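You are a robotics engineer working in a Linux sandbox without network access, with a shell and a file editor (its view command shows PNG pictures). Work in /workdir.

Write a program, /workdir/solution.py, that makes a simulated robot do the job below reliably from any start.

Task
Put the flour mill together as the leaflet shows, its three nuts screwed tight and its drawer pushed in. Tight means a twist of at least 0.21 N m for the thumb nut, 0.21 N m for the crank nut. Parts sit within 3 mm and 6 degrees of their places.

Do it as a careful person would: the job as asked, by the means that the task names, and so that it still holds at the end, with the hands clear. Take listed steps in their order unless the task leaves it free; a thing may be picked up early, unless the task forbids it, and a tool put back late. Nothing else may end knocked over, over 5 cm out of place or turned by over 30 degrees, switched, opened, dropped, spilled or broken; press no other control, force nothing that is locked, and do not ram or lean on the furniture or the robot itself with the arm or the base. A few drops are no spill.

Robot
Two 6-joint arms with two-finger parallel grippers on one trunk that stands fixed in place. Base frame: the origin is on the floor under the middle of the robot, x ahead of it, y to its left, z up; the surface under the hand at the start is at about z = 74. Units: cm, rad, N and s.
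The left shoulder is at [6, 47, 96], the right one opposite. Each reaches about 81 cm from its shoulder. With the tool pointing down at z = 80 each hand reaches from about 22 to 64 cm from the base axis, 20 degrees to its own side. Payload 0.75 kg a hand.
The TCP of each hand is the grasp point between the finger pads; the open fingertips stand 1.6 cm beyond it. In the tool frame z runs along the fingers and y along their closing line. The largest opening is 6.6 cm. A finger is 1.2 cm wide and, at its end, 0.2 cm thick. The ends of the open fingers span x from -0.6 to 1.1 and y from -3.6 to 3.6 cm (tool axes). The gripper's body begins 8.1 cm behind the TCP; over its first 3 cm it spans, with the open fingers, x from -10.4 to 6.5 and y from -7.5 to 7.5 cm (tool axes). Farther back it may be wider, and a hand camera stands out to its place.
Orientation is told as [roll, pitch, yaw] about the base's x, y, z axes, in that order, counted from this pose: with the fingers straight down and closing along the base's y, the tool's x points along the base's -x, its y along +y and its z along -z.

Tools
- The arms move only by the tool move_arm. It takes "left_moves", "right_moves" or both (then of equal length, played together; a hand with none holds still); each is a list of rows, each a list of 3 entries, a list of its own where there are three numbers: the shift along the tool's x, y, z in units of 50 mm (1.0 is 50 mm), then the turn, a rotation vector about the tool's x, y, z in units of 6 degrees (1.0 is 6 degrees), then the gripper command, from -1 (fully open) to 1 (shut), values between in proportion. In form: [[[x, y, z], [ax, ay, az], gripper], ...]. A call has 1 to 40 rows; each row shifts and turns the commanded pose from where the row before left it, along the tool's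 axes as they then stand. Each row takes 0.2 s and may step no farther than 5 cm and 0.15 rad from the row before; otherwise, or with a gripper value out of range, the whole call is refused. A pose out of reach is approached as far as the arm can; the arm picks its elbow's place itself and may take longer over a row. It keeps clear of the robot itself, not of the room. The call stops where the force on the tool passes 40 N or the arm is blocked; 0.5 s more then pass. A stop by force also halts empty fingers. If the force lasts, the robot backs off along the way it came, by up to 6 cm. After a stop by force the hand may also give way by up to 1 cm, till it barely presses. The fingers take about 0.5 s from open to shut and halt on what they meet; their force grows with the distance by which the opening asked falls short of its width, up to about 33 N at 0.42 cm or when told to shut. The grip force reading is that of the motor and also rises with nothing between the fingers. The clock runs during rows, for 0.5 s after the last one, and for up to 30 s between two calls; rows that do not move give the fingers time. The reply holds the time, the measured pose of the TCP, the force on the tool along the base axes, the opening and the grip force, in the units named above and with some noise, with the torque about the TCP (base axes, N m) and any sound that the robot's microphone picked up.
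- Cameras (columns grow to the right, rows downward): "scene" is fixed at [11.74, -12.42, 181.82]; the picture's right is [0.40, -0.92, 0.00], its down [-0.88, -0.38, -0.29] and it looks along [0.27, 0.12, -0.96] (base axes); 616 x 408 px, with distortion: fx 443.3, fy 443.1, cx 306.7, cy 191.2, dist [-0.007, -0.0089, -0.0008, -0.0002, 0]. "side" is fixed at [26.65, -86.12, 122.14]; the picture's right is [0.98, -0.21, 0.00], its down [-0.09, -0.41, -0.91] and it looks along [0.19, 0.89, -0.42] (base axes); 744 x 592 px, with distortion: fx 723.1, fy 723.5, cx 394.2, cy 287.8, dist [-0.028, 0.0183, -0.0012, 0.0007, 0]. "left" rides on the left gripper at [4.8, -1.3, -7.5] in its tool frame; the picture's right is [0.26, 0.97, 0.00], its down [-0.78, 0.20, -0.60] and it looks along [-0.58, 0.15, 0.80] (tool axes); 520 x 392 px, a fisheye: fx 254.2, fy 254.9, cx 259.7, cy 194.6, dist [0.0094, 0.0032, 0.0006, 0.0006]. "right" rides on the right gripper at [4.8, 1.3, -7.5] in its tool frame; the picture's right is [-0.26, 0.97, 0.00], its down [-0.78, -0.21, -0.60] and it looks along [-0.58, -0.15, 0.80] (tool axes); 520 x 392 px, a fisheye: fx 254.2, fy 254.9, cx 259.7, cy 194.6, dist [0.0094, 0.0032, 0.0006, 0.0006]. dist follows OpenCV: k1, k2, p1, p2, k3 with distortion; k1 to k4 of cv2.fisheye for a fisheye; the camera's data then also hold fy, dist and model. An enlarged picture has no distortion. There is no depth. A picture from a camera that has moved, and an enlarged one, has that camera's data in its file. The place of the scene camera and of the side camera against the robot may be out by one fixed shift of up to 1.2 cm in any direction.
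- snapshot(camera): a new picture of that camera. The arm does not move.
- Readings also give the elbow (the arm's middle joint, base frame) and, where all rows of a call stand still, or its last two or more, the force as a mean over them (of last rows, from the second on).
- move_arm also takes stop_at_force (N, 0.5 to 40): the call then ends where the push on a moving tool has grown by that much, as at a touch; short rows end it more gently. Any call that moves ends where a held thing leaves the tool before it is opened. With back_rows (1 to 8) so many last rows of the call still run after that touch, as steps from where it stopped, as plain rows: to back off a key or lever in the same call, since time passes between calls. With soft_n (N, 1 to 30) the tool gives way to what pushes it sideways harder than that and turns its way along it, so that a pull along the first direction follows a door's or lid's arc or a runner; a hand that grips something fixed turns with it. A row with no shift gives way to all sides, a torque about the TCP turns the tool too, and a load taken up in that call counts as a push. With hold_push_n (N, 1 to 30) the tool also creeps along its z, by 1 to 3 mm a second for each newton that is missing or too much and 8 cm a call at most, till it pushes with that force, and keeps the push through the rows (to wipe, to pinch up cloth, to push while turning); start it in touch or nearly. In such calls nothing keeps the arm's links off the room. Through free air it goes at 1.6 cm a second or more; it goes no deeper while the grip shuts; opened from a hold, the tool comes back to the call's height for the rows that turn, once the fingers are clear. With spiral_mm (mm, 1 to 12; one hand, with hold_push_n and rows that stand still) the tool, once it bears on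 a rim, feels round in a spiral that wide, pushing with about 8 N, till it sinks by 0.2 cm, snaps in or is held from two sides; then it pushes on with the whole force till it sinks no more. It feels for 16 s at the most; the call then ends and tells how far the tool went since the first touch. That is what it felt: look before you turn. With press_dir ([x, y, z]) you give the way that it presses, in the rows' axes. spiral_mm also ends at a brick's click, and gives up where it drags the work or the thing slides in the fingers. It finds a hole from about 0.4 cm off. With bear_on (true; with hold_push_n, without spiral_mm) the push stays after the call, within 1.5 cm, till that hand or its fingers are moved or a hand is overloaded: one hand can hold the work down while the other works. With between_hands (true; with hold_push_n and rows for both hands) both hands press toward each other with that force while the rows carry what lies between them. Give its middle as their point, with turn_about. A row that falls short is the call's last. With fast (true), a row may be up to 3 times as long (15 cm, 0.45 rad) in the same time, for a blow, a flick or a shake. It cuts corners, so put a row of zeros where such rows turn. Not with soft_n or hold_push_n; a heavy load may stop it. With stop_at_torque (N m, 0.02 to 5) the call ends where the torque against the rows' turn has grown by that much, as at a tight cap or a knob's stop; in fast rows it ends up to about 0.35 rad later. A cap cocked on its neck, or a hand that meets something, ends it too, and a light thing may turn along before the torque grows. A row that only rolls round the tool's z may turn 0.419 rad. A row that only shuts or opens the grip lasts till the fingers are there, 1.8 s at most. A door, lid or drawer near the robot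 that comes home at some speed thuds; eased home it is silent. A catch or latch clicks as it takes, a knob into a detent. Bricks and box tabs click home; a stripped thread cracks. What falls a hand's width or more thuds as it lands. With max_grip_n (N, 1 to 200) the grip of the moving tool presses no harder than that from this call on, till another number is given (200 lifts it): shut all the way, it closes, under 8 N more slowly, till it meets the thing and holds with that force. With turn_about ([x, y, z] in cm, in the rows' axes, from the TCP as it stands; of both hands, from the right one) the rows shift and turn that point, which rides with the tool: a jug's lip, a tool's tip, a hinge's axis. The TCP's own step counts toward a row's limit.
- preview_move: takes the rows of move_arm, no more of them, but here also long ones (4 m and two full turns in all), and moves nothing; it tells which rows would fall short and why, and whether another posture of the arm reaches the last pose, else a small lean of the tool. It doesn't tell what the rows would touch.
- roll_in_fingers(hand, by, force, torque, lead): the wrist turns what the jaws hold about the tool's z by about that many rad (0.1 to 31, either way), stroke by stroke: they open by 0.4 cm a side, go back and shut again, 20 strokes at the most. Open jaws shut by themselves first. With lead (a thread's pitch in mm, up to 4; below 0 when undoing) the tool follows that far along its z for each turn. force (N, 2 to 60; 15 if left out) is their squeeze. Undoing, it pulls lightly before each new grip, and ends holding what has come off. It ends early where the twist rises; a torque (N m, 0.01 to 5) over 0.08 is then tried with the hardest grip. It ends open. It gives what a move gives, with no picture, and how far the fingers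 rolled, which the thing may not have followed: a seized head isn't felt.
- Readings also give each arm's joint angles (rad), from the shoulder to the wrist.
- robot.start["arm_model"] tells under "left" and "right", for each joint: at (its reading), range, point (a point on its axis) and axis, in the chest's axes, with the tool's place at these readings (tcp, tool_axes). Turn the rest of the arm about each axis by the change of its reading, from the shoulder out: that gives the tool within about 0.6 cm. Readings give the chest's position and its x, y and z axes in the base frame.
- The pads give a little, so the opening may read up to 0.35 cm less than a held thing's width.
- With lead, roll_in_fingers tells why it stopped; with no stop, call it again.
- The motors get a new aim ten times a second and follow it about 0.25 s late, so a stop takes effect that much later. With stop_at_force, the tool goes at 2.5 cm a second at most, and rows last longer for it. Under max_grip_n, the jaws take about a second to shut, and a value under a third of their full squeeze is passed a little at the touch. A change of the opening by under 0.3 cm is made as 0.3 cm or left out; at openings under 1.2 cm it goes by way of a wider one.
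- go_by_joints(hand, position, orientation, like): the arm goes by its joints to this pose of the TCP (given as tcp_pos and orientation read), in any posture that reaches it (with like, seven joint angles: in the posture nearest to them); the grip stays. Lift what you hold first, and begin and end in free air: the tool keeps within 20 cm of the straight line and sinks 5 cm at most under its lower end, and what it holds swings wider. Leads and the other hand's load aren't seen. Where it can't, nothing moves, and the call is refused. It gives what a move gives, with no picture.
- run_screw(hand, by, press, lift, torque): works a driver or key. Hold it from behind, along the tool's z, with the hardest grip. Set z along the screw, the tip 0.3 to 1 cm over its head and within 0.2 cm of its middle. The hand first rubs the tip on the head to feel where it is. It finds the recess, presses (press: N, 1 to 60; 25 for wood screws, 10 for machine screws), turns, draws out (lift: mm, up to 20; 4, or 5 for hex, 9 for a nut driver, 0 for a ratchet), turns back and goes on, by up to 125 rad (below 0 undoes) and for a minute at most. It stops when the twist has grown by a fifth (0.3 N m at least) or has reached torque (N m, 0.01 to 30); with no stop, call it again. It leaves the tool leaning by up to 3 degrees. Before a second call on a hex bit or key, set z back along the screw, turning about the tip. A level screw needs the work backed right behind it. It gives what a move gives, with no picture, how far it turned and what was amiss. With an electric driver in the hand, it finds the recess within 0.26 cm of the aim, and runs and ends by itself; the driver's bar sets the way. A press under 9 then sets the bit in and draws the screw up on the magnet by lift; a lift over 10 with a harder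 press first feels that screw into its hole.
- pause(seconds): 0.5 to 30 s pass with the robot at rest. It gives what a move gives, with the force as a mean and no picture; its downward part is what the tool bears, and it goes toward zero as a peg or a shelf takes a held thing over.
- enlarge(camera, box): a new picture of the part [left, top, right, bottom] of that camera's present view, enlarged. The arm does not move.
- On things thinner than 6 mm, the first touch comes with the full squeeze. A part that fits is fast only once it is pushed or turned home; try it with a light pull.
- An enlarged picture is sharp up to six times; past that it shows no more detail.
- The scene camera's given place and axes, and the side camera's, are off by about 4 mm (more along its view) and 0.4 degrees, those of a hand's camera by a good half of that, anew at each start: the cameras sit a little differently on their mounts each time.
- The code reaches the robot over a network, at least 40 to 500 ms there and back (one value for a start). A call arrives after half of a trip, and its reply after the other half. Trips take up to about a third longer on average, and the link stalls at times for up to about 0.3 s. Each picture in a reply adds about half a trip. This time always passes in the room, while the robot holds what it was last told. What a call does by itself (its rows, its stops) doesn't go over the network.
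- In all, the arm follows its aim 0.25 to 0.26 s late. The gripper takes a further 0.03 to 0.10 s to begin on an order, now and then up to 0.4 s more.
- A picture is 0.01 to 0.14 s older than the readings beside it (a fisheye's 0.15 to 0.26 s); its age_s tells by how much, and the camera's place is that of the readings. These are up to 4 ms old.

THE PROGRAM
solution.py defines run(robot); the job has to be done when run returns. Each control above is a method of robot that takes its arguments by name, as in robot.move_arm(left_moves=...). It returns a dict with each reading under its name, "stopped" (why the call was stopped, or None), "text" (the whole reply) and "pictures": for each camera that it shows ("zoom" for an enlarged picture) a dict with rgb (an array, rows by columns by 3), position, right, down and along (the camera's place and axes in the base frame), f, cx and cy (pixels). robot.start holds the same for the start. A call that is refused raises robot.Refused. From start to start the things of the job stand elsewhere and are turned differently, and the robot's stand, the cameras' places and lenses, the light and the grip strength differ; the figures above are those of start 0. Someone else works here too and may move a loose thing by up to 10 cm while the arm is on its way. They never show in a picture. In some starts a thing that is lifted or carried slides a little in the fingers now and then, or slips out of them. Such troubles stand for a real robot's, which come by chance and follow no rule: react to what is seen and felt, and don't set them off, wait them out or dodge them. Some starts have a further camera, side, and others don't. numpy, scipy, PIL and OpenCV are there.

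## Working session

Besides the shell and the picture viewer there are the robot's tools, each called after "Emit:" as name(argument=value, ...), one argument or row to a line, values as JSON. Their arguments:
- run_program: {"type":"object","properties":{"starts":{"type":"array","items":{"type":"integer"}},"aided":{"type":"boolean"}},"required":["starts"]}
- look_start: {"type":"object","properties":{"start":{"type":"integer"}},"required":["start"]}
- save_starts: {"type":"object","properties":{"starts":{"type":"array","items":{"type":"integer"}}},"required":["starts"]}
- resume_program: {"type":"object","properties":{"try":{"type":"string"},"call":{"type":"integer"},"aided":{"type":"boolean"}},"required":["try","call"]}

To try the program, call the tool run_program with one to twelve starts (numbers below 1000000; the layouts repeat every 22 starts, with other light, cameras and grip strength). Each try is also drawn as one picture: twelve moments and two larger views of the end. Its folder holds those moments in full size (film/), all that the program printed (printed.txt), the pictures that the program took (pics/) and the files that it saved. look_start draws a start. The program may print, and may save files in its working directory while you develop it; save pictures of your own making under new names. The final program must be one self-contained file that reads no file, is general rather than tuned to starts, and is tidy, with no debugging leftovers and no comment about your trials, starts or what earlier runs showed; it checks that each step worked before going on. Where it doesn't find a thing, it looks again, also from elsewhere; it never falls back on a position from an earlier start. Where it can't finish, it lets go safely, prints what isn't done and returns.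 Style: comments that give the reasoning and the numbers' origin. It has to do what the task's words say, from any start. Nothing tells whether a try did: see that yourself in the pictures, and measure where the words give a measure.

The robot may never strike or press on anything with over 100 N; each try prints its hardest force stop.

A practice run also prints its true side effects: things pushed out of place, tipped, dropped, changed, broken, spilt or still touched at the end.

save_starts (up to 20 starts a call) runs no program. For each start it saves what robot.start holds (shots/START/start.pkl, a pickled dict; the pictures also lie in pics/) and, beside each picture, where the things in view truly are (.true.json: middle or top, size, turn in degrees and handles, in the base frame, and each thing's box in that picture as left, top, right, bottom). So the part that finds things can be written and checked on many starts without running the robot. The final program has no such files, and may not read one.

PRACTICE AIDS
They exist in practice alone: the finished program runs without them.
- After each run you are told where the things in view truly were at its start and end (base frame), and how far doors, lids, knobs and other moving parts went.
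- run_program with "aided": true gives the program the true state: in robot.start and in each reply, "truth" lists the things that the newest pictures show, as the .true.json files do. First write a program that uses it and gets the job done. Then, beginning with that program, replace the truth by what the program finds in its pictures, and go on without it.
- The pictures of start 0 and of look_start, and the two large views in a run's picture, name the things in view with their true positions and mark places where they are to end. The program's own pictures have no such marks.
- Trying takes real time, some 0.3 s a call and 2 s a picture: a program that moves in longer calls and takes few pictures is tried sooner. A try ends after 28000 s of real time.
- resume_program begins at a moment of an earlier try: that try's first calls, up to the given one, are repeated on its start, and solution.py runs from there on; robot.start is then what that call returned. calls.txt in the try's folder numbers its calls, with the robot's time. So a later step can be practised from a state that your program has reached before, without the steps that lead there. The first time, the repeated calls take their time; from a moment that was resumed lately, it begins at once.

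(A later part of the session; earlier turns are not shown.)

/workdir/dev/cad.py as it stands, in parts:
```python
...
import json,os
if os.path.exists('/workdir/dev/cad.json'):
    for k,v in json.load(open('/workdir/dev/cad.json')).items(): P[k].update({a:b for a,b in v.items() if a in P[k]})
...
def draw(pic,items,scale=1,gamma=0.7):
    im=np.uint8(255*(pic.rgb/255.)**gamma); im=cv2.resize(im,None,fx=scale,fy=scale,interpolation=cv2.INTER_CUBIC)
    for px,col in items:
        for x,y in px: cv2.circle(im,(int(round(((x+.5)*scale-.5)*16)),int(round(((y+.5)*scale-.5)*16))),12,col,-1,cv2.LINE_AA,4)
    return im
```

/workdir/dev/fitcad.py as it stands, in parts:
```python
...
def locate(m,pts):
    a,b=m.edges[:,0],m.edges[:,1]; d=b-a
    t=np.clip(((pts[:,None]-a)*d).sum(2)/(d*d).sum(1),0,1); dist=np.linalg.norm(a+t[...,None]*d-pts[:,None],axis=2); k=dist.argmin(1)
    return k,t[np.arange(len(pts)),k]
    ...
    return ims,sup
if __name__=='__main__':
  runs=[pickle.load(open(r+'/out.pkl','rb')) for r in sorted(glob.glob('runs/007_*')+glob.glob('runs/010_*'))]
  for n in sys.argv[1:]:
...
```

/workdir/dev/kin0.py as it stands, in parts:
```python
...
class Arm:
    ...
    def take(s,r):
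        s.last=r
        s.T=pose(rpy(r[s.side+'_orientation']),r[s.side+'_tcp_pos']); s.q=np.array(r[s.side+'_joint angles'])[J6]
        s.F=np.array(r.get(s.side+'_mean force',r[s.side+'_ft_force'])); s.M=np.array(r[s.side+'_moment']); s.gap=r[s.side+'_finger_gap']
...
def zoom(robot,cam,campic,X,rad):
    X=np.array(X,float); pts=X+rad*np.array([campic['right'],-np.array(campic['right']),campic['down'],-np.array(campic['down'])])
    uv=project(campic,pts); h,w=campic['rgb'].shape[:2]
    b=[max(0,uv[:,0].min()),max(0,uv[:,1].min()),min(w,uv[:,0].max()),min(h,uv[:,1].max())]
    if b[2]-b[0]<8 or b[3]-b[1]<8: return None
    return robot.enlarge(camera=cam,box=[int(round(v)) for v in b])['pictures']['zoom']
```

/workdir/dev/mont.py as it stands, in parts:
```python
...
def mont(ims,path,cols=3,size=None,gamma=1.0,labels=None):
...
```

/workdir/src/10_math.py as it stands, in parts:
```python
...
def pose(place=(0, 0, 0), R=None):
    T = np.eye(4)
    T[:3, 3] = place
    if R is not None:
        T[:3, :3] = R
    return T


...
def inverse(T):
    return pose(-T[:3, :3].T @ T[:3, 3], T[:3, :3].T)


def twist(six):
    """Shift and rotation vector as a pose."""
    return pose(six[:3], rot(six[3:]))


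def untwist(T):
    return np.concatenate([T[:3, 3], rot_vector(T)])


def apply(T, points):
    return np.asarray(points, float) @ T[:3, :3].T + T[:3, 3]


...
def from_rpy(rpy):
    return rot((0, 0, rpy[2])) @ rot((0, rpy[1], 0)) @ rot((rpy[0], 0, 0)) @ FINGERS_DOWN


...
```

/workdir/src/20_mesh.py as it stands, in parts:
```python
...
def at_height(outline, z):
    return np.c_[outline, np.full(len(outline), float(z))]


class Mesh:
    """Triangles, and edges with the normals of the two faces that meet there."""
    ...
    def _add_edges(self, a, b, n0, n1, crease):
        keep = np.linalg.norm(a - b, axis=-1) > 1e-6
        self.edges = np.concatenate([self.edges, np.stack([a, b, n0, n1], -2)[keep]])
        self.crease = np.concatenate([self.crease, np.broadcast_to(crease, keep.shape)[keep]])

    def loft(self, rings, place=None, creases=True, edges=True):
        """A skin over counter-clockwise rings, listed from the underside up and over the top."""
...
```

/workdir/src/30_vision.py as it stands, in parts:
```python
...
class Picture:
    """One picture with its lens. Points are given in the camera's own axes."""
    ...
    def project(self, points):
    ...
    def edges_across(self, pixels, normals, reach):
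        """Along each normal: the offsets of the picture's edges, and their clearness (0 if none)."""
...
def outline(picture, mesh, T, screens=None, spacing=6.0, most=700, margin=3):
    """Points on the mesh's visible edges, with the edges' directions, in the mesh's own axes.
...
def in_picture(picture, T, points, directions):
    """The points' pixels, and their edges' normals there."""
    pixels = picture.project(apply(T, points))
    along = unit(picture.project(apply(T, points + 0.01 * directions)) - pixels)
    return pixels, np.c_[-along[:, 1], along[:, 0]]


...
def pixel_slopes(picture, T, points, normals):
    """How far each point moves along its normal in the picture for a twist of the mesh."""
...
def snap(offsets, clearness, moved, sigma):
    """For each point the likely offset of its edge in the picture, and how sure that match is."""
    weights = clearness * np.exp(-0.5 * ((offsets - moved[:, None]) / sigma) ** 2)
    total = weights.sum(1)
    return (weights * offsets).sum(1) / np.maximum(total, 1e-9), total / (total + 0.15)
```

View /tmp/m.png

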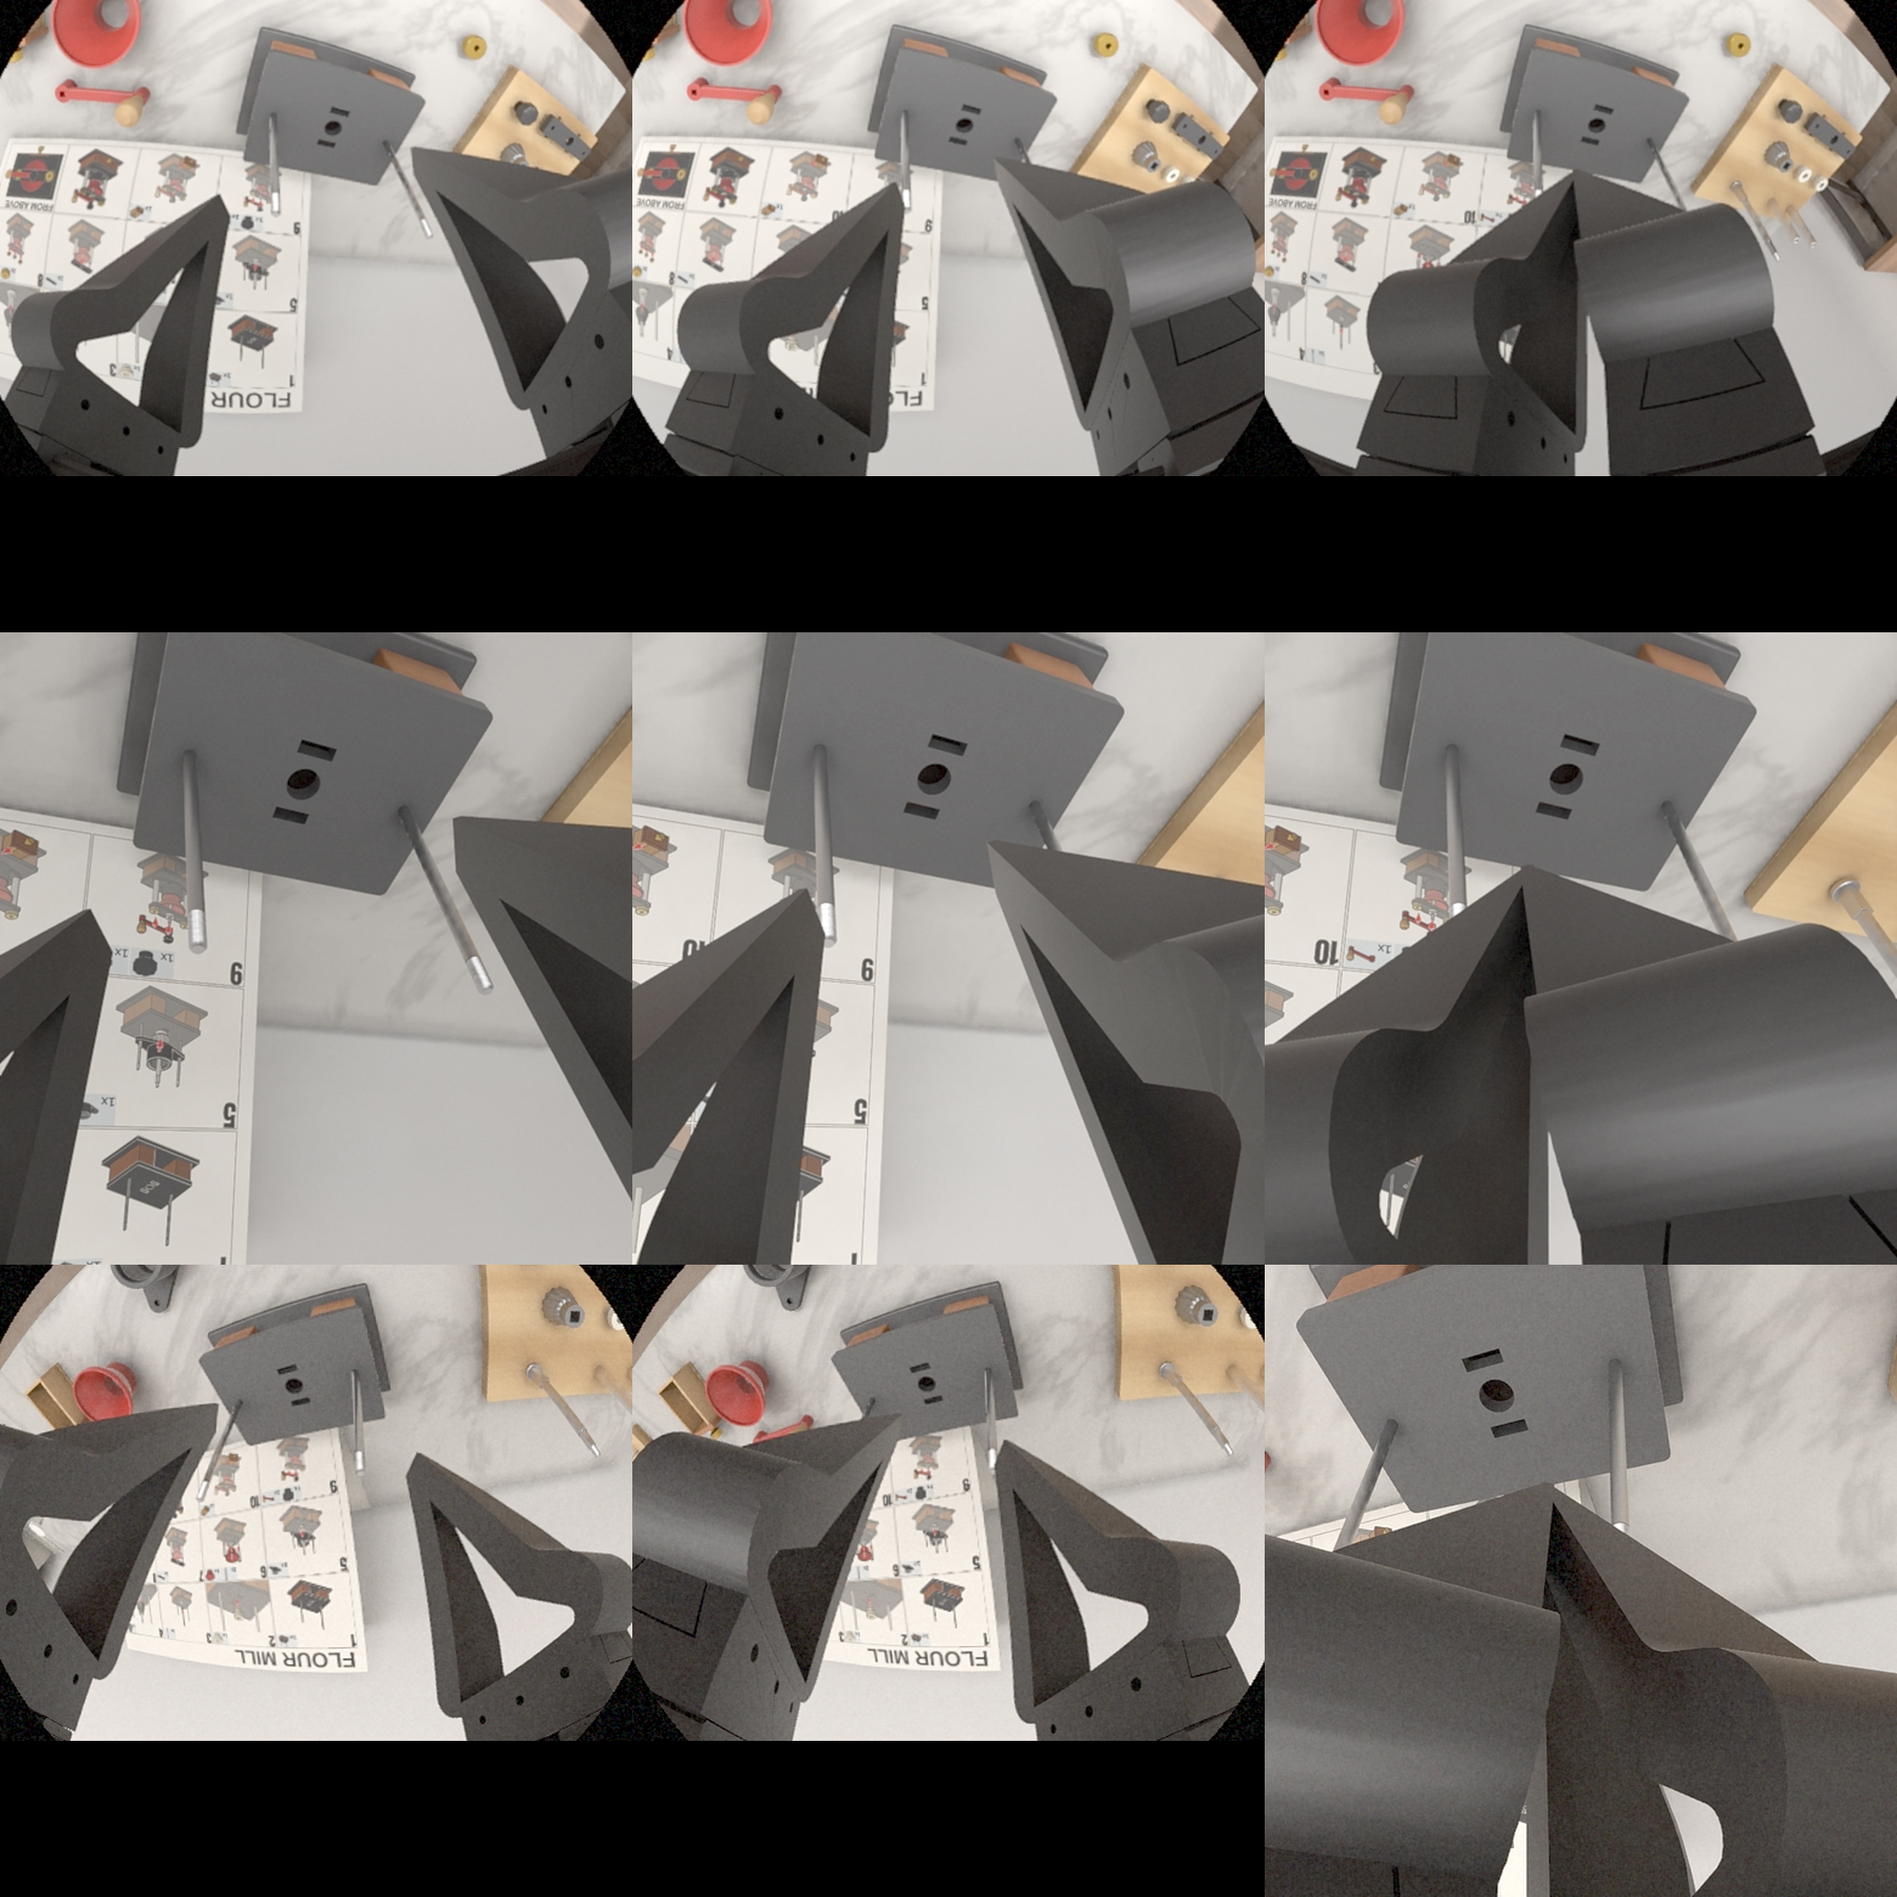

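```bash
cd /workdir && cat > dev/finger.py <<'E'
import sys; sys.path.insert(0,'/workdir/dev')
from cad import *; from mont import *; import pickle, fitcad
np.set_printoptions(precision=3,suppress=True,linewidth=200)
ZS=[1.6,-2.0,-2.7,-3.1,-3.7,-4.4,-5.0,-5.5,-8.1]
F=dict(zt=1.6,a0=-.3,b0=.8,o0=.12,i0=0.0,sp=.085,a1=-2.0,b1=1.9,o1=1.9,
  b2=2.2,o2=2.2,b3=2.7,o3=2.35,a4=-2.75,b4=3.1,o4=2.5,a5=-2.9,b5=3.2,o5=2.6,a6=-2.6,b6=2.8,o6=2.6,a7=-2.1,b7=2.3,a8=-2.1,b8=2.3,o8=2.6,
  hx=0.2,hz=0.45,ha=-1.1,hb=1.0)
if os.path.exists('/workdir/dev/finger.json'): F.update(json.load(open('/workdir/dev/finger.json')))
def fingers(p,gap):
    m=Mesh()
    for s in (1,-1):
        rings=[]
        for k,z in enumerate(ZS):
            z=p['zt'] if k==0 else z
            a=p.get(f'a{k}',p['a1']+(p['a4']-p['a1'])*(z+2)/-1.7); b=p[f'b{k}']; o=p.get(f'o{k}',p['o6']); i=p['i0']+p['sp']*(p['zt']-max(z,-5.0))
            y0,y1=sorted((s*(gap/2+i),s*(gap/2+o)))
            rings.append(at_height(np.array([(b,y1),(a,y1),(a,y0),(b,y0)]),z))
        rings=rings[::-1]; rings=[rings[0]*0+rings[0].mean(0)]+rings+[rings[-1]*0+rings[-1].mean(0)]
        m.loft(rings,creases=False)
        yi=lambda z:s*(gap/2+p['i0']+p['sp']*(p['zt']-z))
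        n=np.array([[0,-s,0.]]*2); A=np.array([[p['hx'],yi(p['hz']),p['hz']]]*2); B=np.array([[p['ha'],yi(-2),-2],[p['hb'],yi(-2),-2]])
        m._add_edges(A,B,n,n,True)
    return m
def tool_in_cam(pic,T): return inverse(pic.told)@T
if __name__=='__main__':
    sets=[]
    for r in sorted(glob.glob('runs/012_*')):
        o=pickle.load(open(r+'/out.pkl','rb'))
        for side in ('left','right'):
            vs=[]
            for s in o['shots']:
                if s['side']==side and s['tag']=='grip':
                    for d in (s['pic'],s['zoom']):
                        pic=Picture(d); vs.append((pic,s['gap']))
                    T0=tool_in_cam(Picture(s['pic']),s['T'])
            sets.append(dict(T0=T0,T=T0.copy(),vs=vs))
    for k in range(40):
        st=pickle.load(open(f'shots/{k}/start.pkl','rb'))
        if k in (0,3): continue
        for side in ('left','right'):
            pic=Picture(st['pictures'][side]); T0=tool_in_cam(pic,pose(st[side+'_tcp_pos'],from_rpy(st[side+'_orientation'])))
            sets.append(dict(T0=T0,T=T0.copy(),vs=[(pic,6.6)]))
    p=F; keys=list(p); p0=dict(p); n=len(keys)
    for it,sg in enumerate((12,10,8,7,6,5,4,3,3,2,2,1.5,1.2,1,1)):
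        N=n+6*len(sets); H=np.zeros((N,N)); g=np.zeros(N); cache={}; sup=[]
        for vi,S in enumerate(sets):
            o=n+6*vi; idx=np.r_[:n,o:o+6]
            for pic,gap in S['vs']:
                if gap not in cache:
                    m=fingers(p,gap); dm=[]
                    for k in keys:
                        q=dict(p); q[k]+=1e-3; dm.append((fingers(q,gap).edges-m.edges)[:,:2]/1e-3)
                    cache[gap]=m,np.array(dm)
                m,dm=cache[gap]; T=S['T']; s=max(sg*pic.f/400,0.8)
                pts,d=outline(pic,m,T,spacing=5); px,nr=in_picture(pic,T,pts,d)
                off,cl=pic.edges_across(px,nr,max(4,2.5*s)); e,w=snap(off,cl**2,np.zeros(len(px)),s)
                Jp=pixel_slopes(pic,T,pts,nr); k,t=fitcad.locate(m,pts)
                dP=dm[:,k,0]*(1-t)[None,:,None]+dm[:,k,1]*t[None,:,None]
                J=np.c_[(dP*Jp[None,:,:3]).sum(2).T,Jp]; ww=w/(s*s*4)*np.where(pts[:,2]>-2,1,0.05)
                H[np.ix_(idx,idx)]+=J.T@(J*ww[:,None]); g[idx]+=J.T@(ww*e); sup.append(w[pts[:,2]>-2].mean())
            dev=untwist(inverse(S['T'])@S['T0']); Jm=np.eye(6); c=inverse(S['T'])[:3,3]
            Jm[:3,3:]=-np.array([[0,-c[2],c[1]],[c[2],0,-c[0]],[-c[1],c[0],0]])
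            W=Jm.T@np.diag(1/np.array([.2]*3+[.004]*3)**2)@Jm; H[o:o+6,o:o+6]+=W; g[o:o+6]+=W@dev
        for i,k in enumerate(keys): s=0.3; H[i,i]+=1/s**2; g[i]+=(p0[k]-p[k])/s**2
        x=np.linalg.solve(H,g)
        for i,k in enumerate(keys): p[k]=float(p[k]+x[i])
        for vi,S in enumerate(sets): S['T']=S['T']@twist(x[n+6*vi:][:6])
    print({k:round(v,3) for k,v in p.items()}); print(np.array(sup))
    D=np.array([untwist(S['T0']@inverse(S['T'])) for S in sets]); D[:,3:]/=DEG; print(D[:8]); print(D[4:].mean(0),D[4:].std(0))
    json.dump(p,open('dev/finger.json','w')); pickle.dump([S['T'] for S in sets[:4]],open('/tmp/mounts.pkl','wb'))
    ims=[]
    for S,j in ((sets[1],0),(sets[1],1),(sets[1],4),(sets[1],5),(sets[0],8),(sets[0],9)):
        pic,gap=S['vs'][j]; pts,d=outline(pic,fingers(p,gap),S['T'],spacing=5); ims.append(draw(pic,[(pic.project(apply(S['T'],pts)),(0,255,0))],gamma=.55))
    mont(ims[0::2]+ims[1::2],'/tmp/m.png',3,480)
E
time python dev/finger.py
```

```text
{'zt': 1.573, 'a0': -0.133, 'b0': 0.851, 'o0': 0.153, 'i0': -0.015, 'sp': 0.102, 'a1': -1.434, 'b1': 1.548, 'o1': 1.782, 'b2': 2.317, 'o2': 2.2, 'b3': 2.743, 'o3': 2.353, 'a4': -2.052, 'b4': 3.002, 'o4': 2.537, 'a5': -2.312, 'b5': 3.101, 'o5': 2.507, 'a6': -2.522, 'b6': 2.797, 'o6': 2.543, 'a7': -1.676, 'b7': 2.558, 'a8': -1.646, 'b8': 1.821, 'o8': 2.408, 'hx': -0.119, 'hz': 1.605, 'ha': -1.435, 'hb': 0.584}
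[0.757 0.776 0.753 0.752 0.751 0.78  0.78  0.776 0.561 0.504 0.765 0.773 0.755 0.782 0.716 0.747 0.758 0.779 0.71  0.784 0.522 0.334 0.751 0.778 0.743 0.746 0.706 0.72  0.668 0.738 0.717 0.795 0.479
 0.445 0.714 0.753 0.757 0.783 0.719 0.764 0.723 0.786 0.661 0.762 0.708 0.481 0.761 0.784 0.734 0.73  0.654 0.715 0.732 0.687 0.767 0.659 0.719 0.643 0.772 0.711 0.69  0.659 0.777 0.737 0.749 0.713
 0.779 0.722 0.688 0.661 0.78  0.725 0.734 0.583 0.689 0.627 0.712 0.769 0.758 0.587 0.776 0.745 0.709 0.764 0.646 0.642 0.763 0.696 0.78  0.759 0.709 0.637 0.669 0.588 0.766 0.706 0.777 0.648 0.764
 0.582 0.769 0.667 0.757 0.734 0.747 0.698 0.744 0.672 0.65  0.686 0.733 0.691 0.673 0.696 0.778 0.744 0.735 0.656 0.736 0.629 0.737 0.734 0.771 0.58 ]
[[ 0.013  0.078  0.371 -0.291  0.074  0.065]
 [-0.067 -0.025 -0.222  0.048  0.002 -0.066]
 [ 0.089  0.027  0.094  0.271 -0.007 -0.127]
 [ 0.089  0.159  0.329  0.136 -0.038  0.092]
 [ 0.052 -0.089 -0.078  0.075  0.006 -0.244]
 [-0.056 -0.048 -0.011 -0.012  0.026  0.066]
 [ 0.322 -0.092 -0.09  -0.071  0.088 -0.075]
 [-0.209  0.218 -0.345 -0.012 -0.068 -0.022]]
[0.007 0.002 0.009 0.005 0.017 0.004] [0.132 0.16  0.288 0.04  0.048 0.126]
real	0m14.848s
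user	0m13.565s
sys	0m1.439s
```

View /tmp/m.png

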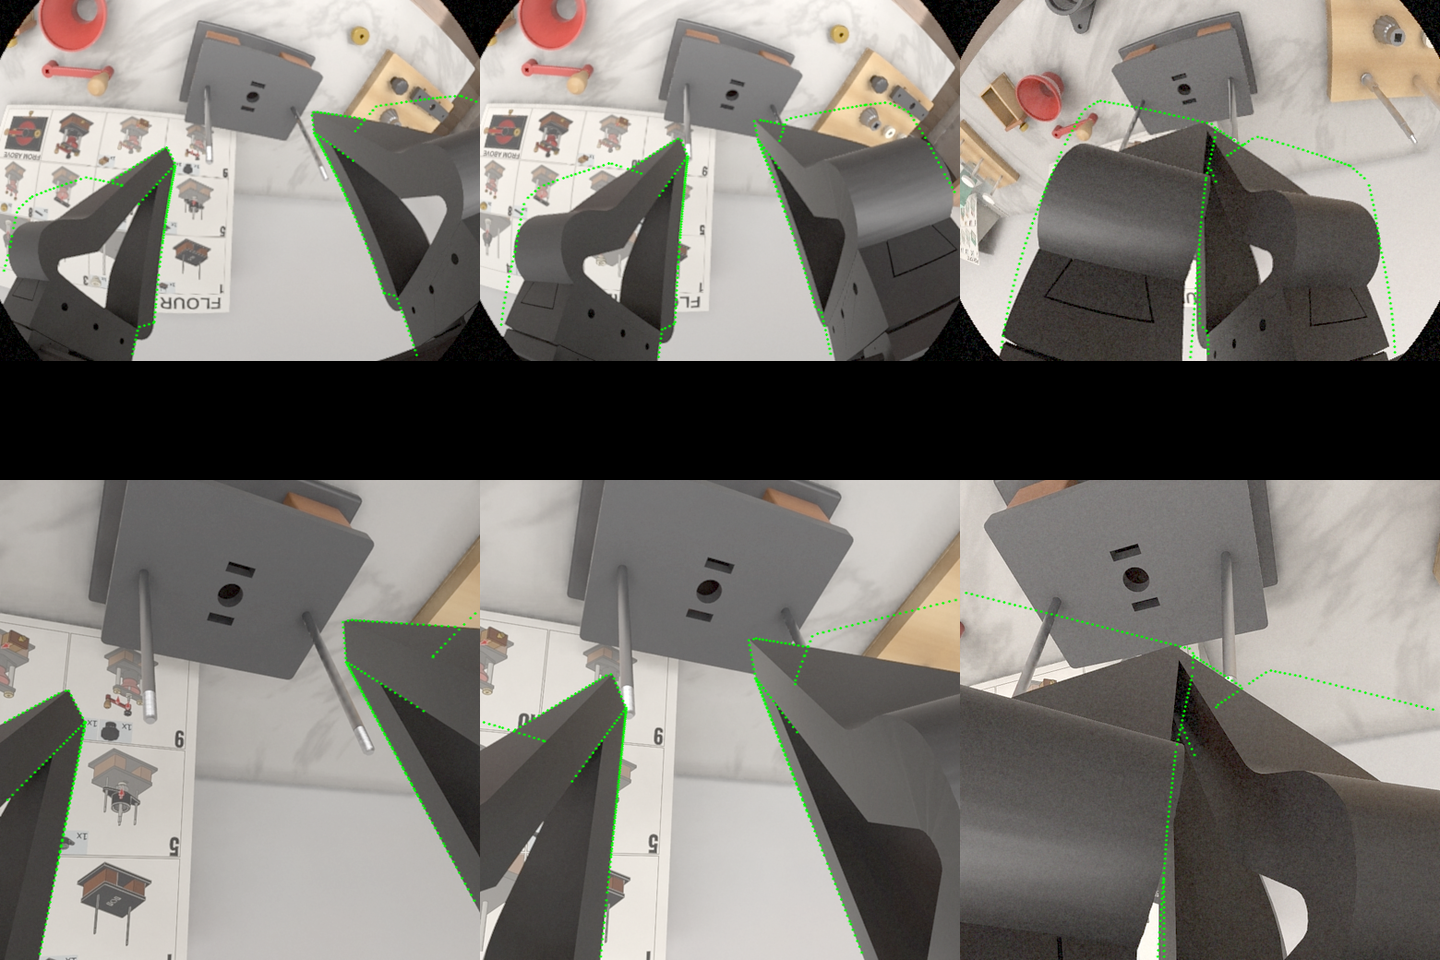

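```bash
cd /workdir && cat > /tmp/u.py <<'E'
import sys; sys.path.insert(0,'/workdir/dev')
from finger import *
o=pickle.load(open('runs/012_start0/out.pkl','rb')); Ts=pickle.load(open('/tmp/mounts.pkl','rb'))
g=[s for s in o['shots'] if s['tag']=='grip' and s['side']=='right']; T=Ts[1]; ims=[]
for s,sg in ((g[0],-1),(g[2],-1),(g[0],1)):
    pic=Picture(s['pic']); x,z=np.meshgrid(np.arange(-3.5,4.5,.02),np.arange(-8,2,.02)); y=sg*(s['gap']/2+F['i0']+F['sp']*(F['zt']-z))
    px=pic.project(apply(T,np.stack([x,y,z],-1))).astype(np.float32); im=cv2.remap(np.uint8(255*(pic.rgb/255.)**.45),px,None,cv2.INTER_CUBIC)
    for k in range(-3,5): cv2.line(im,(int((k+3.5)*50),0),(int((k+3.5)*50),500),(255,0,0) if k else (0,0,255),1)
    for k in range(-8,2): cv2.line(im,(0,int((k+8)*50)),(400,int((k+8)*50)),(255,0,0) if k else (0,0,255),1)
    ims.append(im)
mont(ims,'/tmp/m.png',3)
E
python /tmp/u.py
```

```text
(no output)
```

View /tmp/m.png

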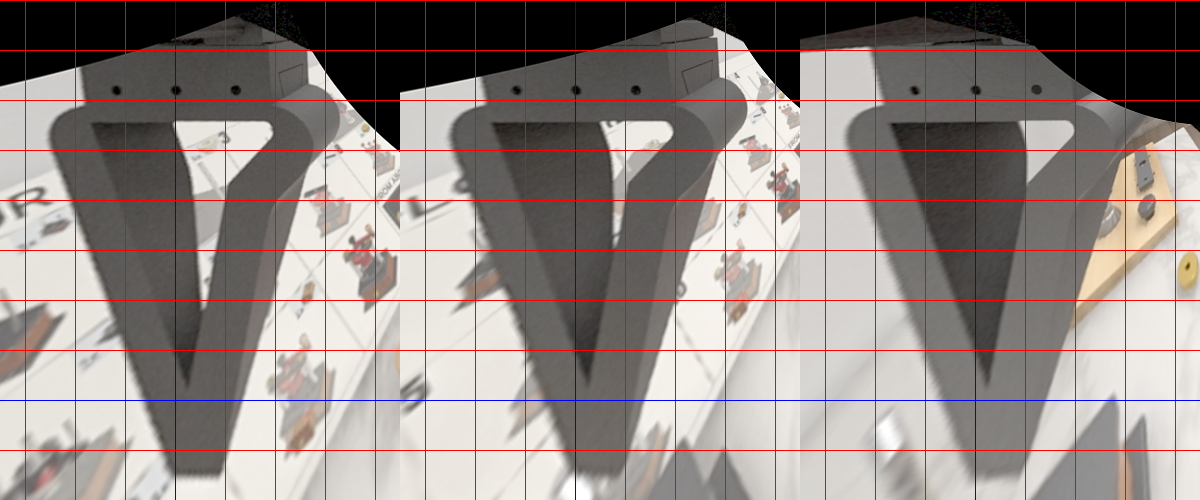

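```bash
cd /workdir && rm dev/finger.json && python - <<'E'
s=open('dev/finger.py').read()
s=s.replace("ZS=[1.6,-2.0,-2.7,-3.1,-3.7,-4.4,-5.0,-5.5,-8.1]","ZS=[1.6,-2.0,-3.0,-4.0,-4.8,-5.3,-5.75,-6.0,-8.1]")
a=s.index("F=dict("); b=s.index("if os.path.exists")
s=s[:a]+"""F=dict(zt=1.55,a0=-.1,b0=.87,o0=.15,i0=0.0,sp=.102,a1=-1.43,b1=1.6,o1=1.78,
  b2=1.83,o2=2.15,b3=2.05,o3=2.4,a4=-2.42,b4=2.6,o4=2.5,a5=-2.5,b5=2.75,o5=2.5,a6=-2.25,b6=2.55,o6=2.5,a7=-1.8,b7=2.0,a8=-1.8,b8=2.0,o8=2.5,
  hx=0.25,hz=-0.27,ha=-0.37,hb=0.62)
"""+s[b:]
s=s.replace("(z+2)/-1.7","(z+2)/-2.8").replace("max(z,-5.0)","max(z,-6.0)").replace("and s['tag']=='grip':","and s['tag']=='grip' and s['gap']>1:")
s=s.replace("(12,10,8,7,6,5,4,3,3,2,2,1.5,1.2,1,1)","(10,8,6,5,4,3,3,2,2,1.5,1.2,1,1,1,1)").replace("x=np.linalg.solve(H,g)","""for i in range(n): H[i,i]+=1e6*(it<5)
        x=np.linalg.solve(H,g)""").replace("(sets[0],8),(sets[0],9)","(sets[0],6),(sets[0],7)")
open('dev/finger.py','w').write(s)
E
python dev/finger.py | grep -v '^ 0\.\|^\[0\.'
```

```text
{'zt': 1.554, 'a0': -0.133, 'b0': 0.847, 'o0': 0.185, 'i0': -0.01, 'sp': 0.1, 'a1': -1.415, 'b1': 1.554, 'o1': 1.748, 'b2': 1.749, 'o2': 2.185, 'b3': 2.011, 'o3': 2.419, 'a4': -2.421, 'b4': 2.762, 'o4': 2.559, 'a5': -2.582, 'b5': 2.689, 'o5': 2.653, 'a6': -2.35, 'b6': 2.415, 'o6': 2.559, 'a7': -1.821, 'b7': 1.949, 'a8': -1.863, 'b8': 1.978, 'o8': 2.581, 'hx': 0.236, 'hz': -0.19, 'ha': -0.408, 'hb': 0.579}
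[[ 0.011  0.084  0.355 -0.306  0.09   0.049]
 [-0.081 -0.013 -0.25   0.032  0.062 -0.065]
 [ 0.099  0.05   0.065  0.323 -0.051 -0.132]
 [ 0.077  0.182  0.3    0.183  0.01   0.085]
 [ 0.054 -0.078 -0.103  0.067  0.018 -0.27 ]
 [-0.061 -0.039 -0.037 -0.023  0.032  0.012]
 [ 0.321 -0.084 -0.127 -0.084  0.112 -0.079]
 [-0.214  0.234 -0.373  0.007 -0.067 -0.044]]
[ 0.008  0.016 -0.03  -0.001  0.019  0.005] [0.139 0.159 0.283 0.047 0.046 0.126]
```

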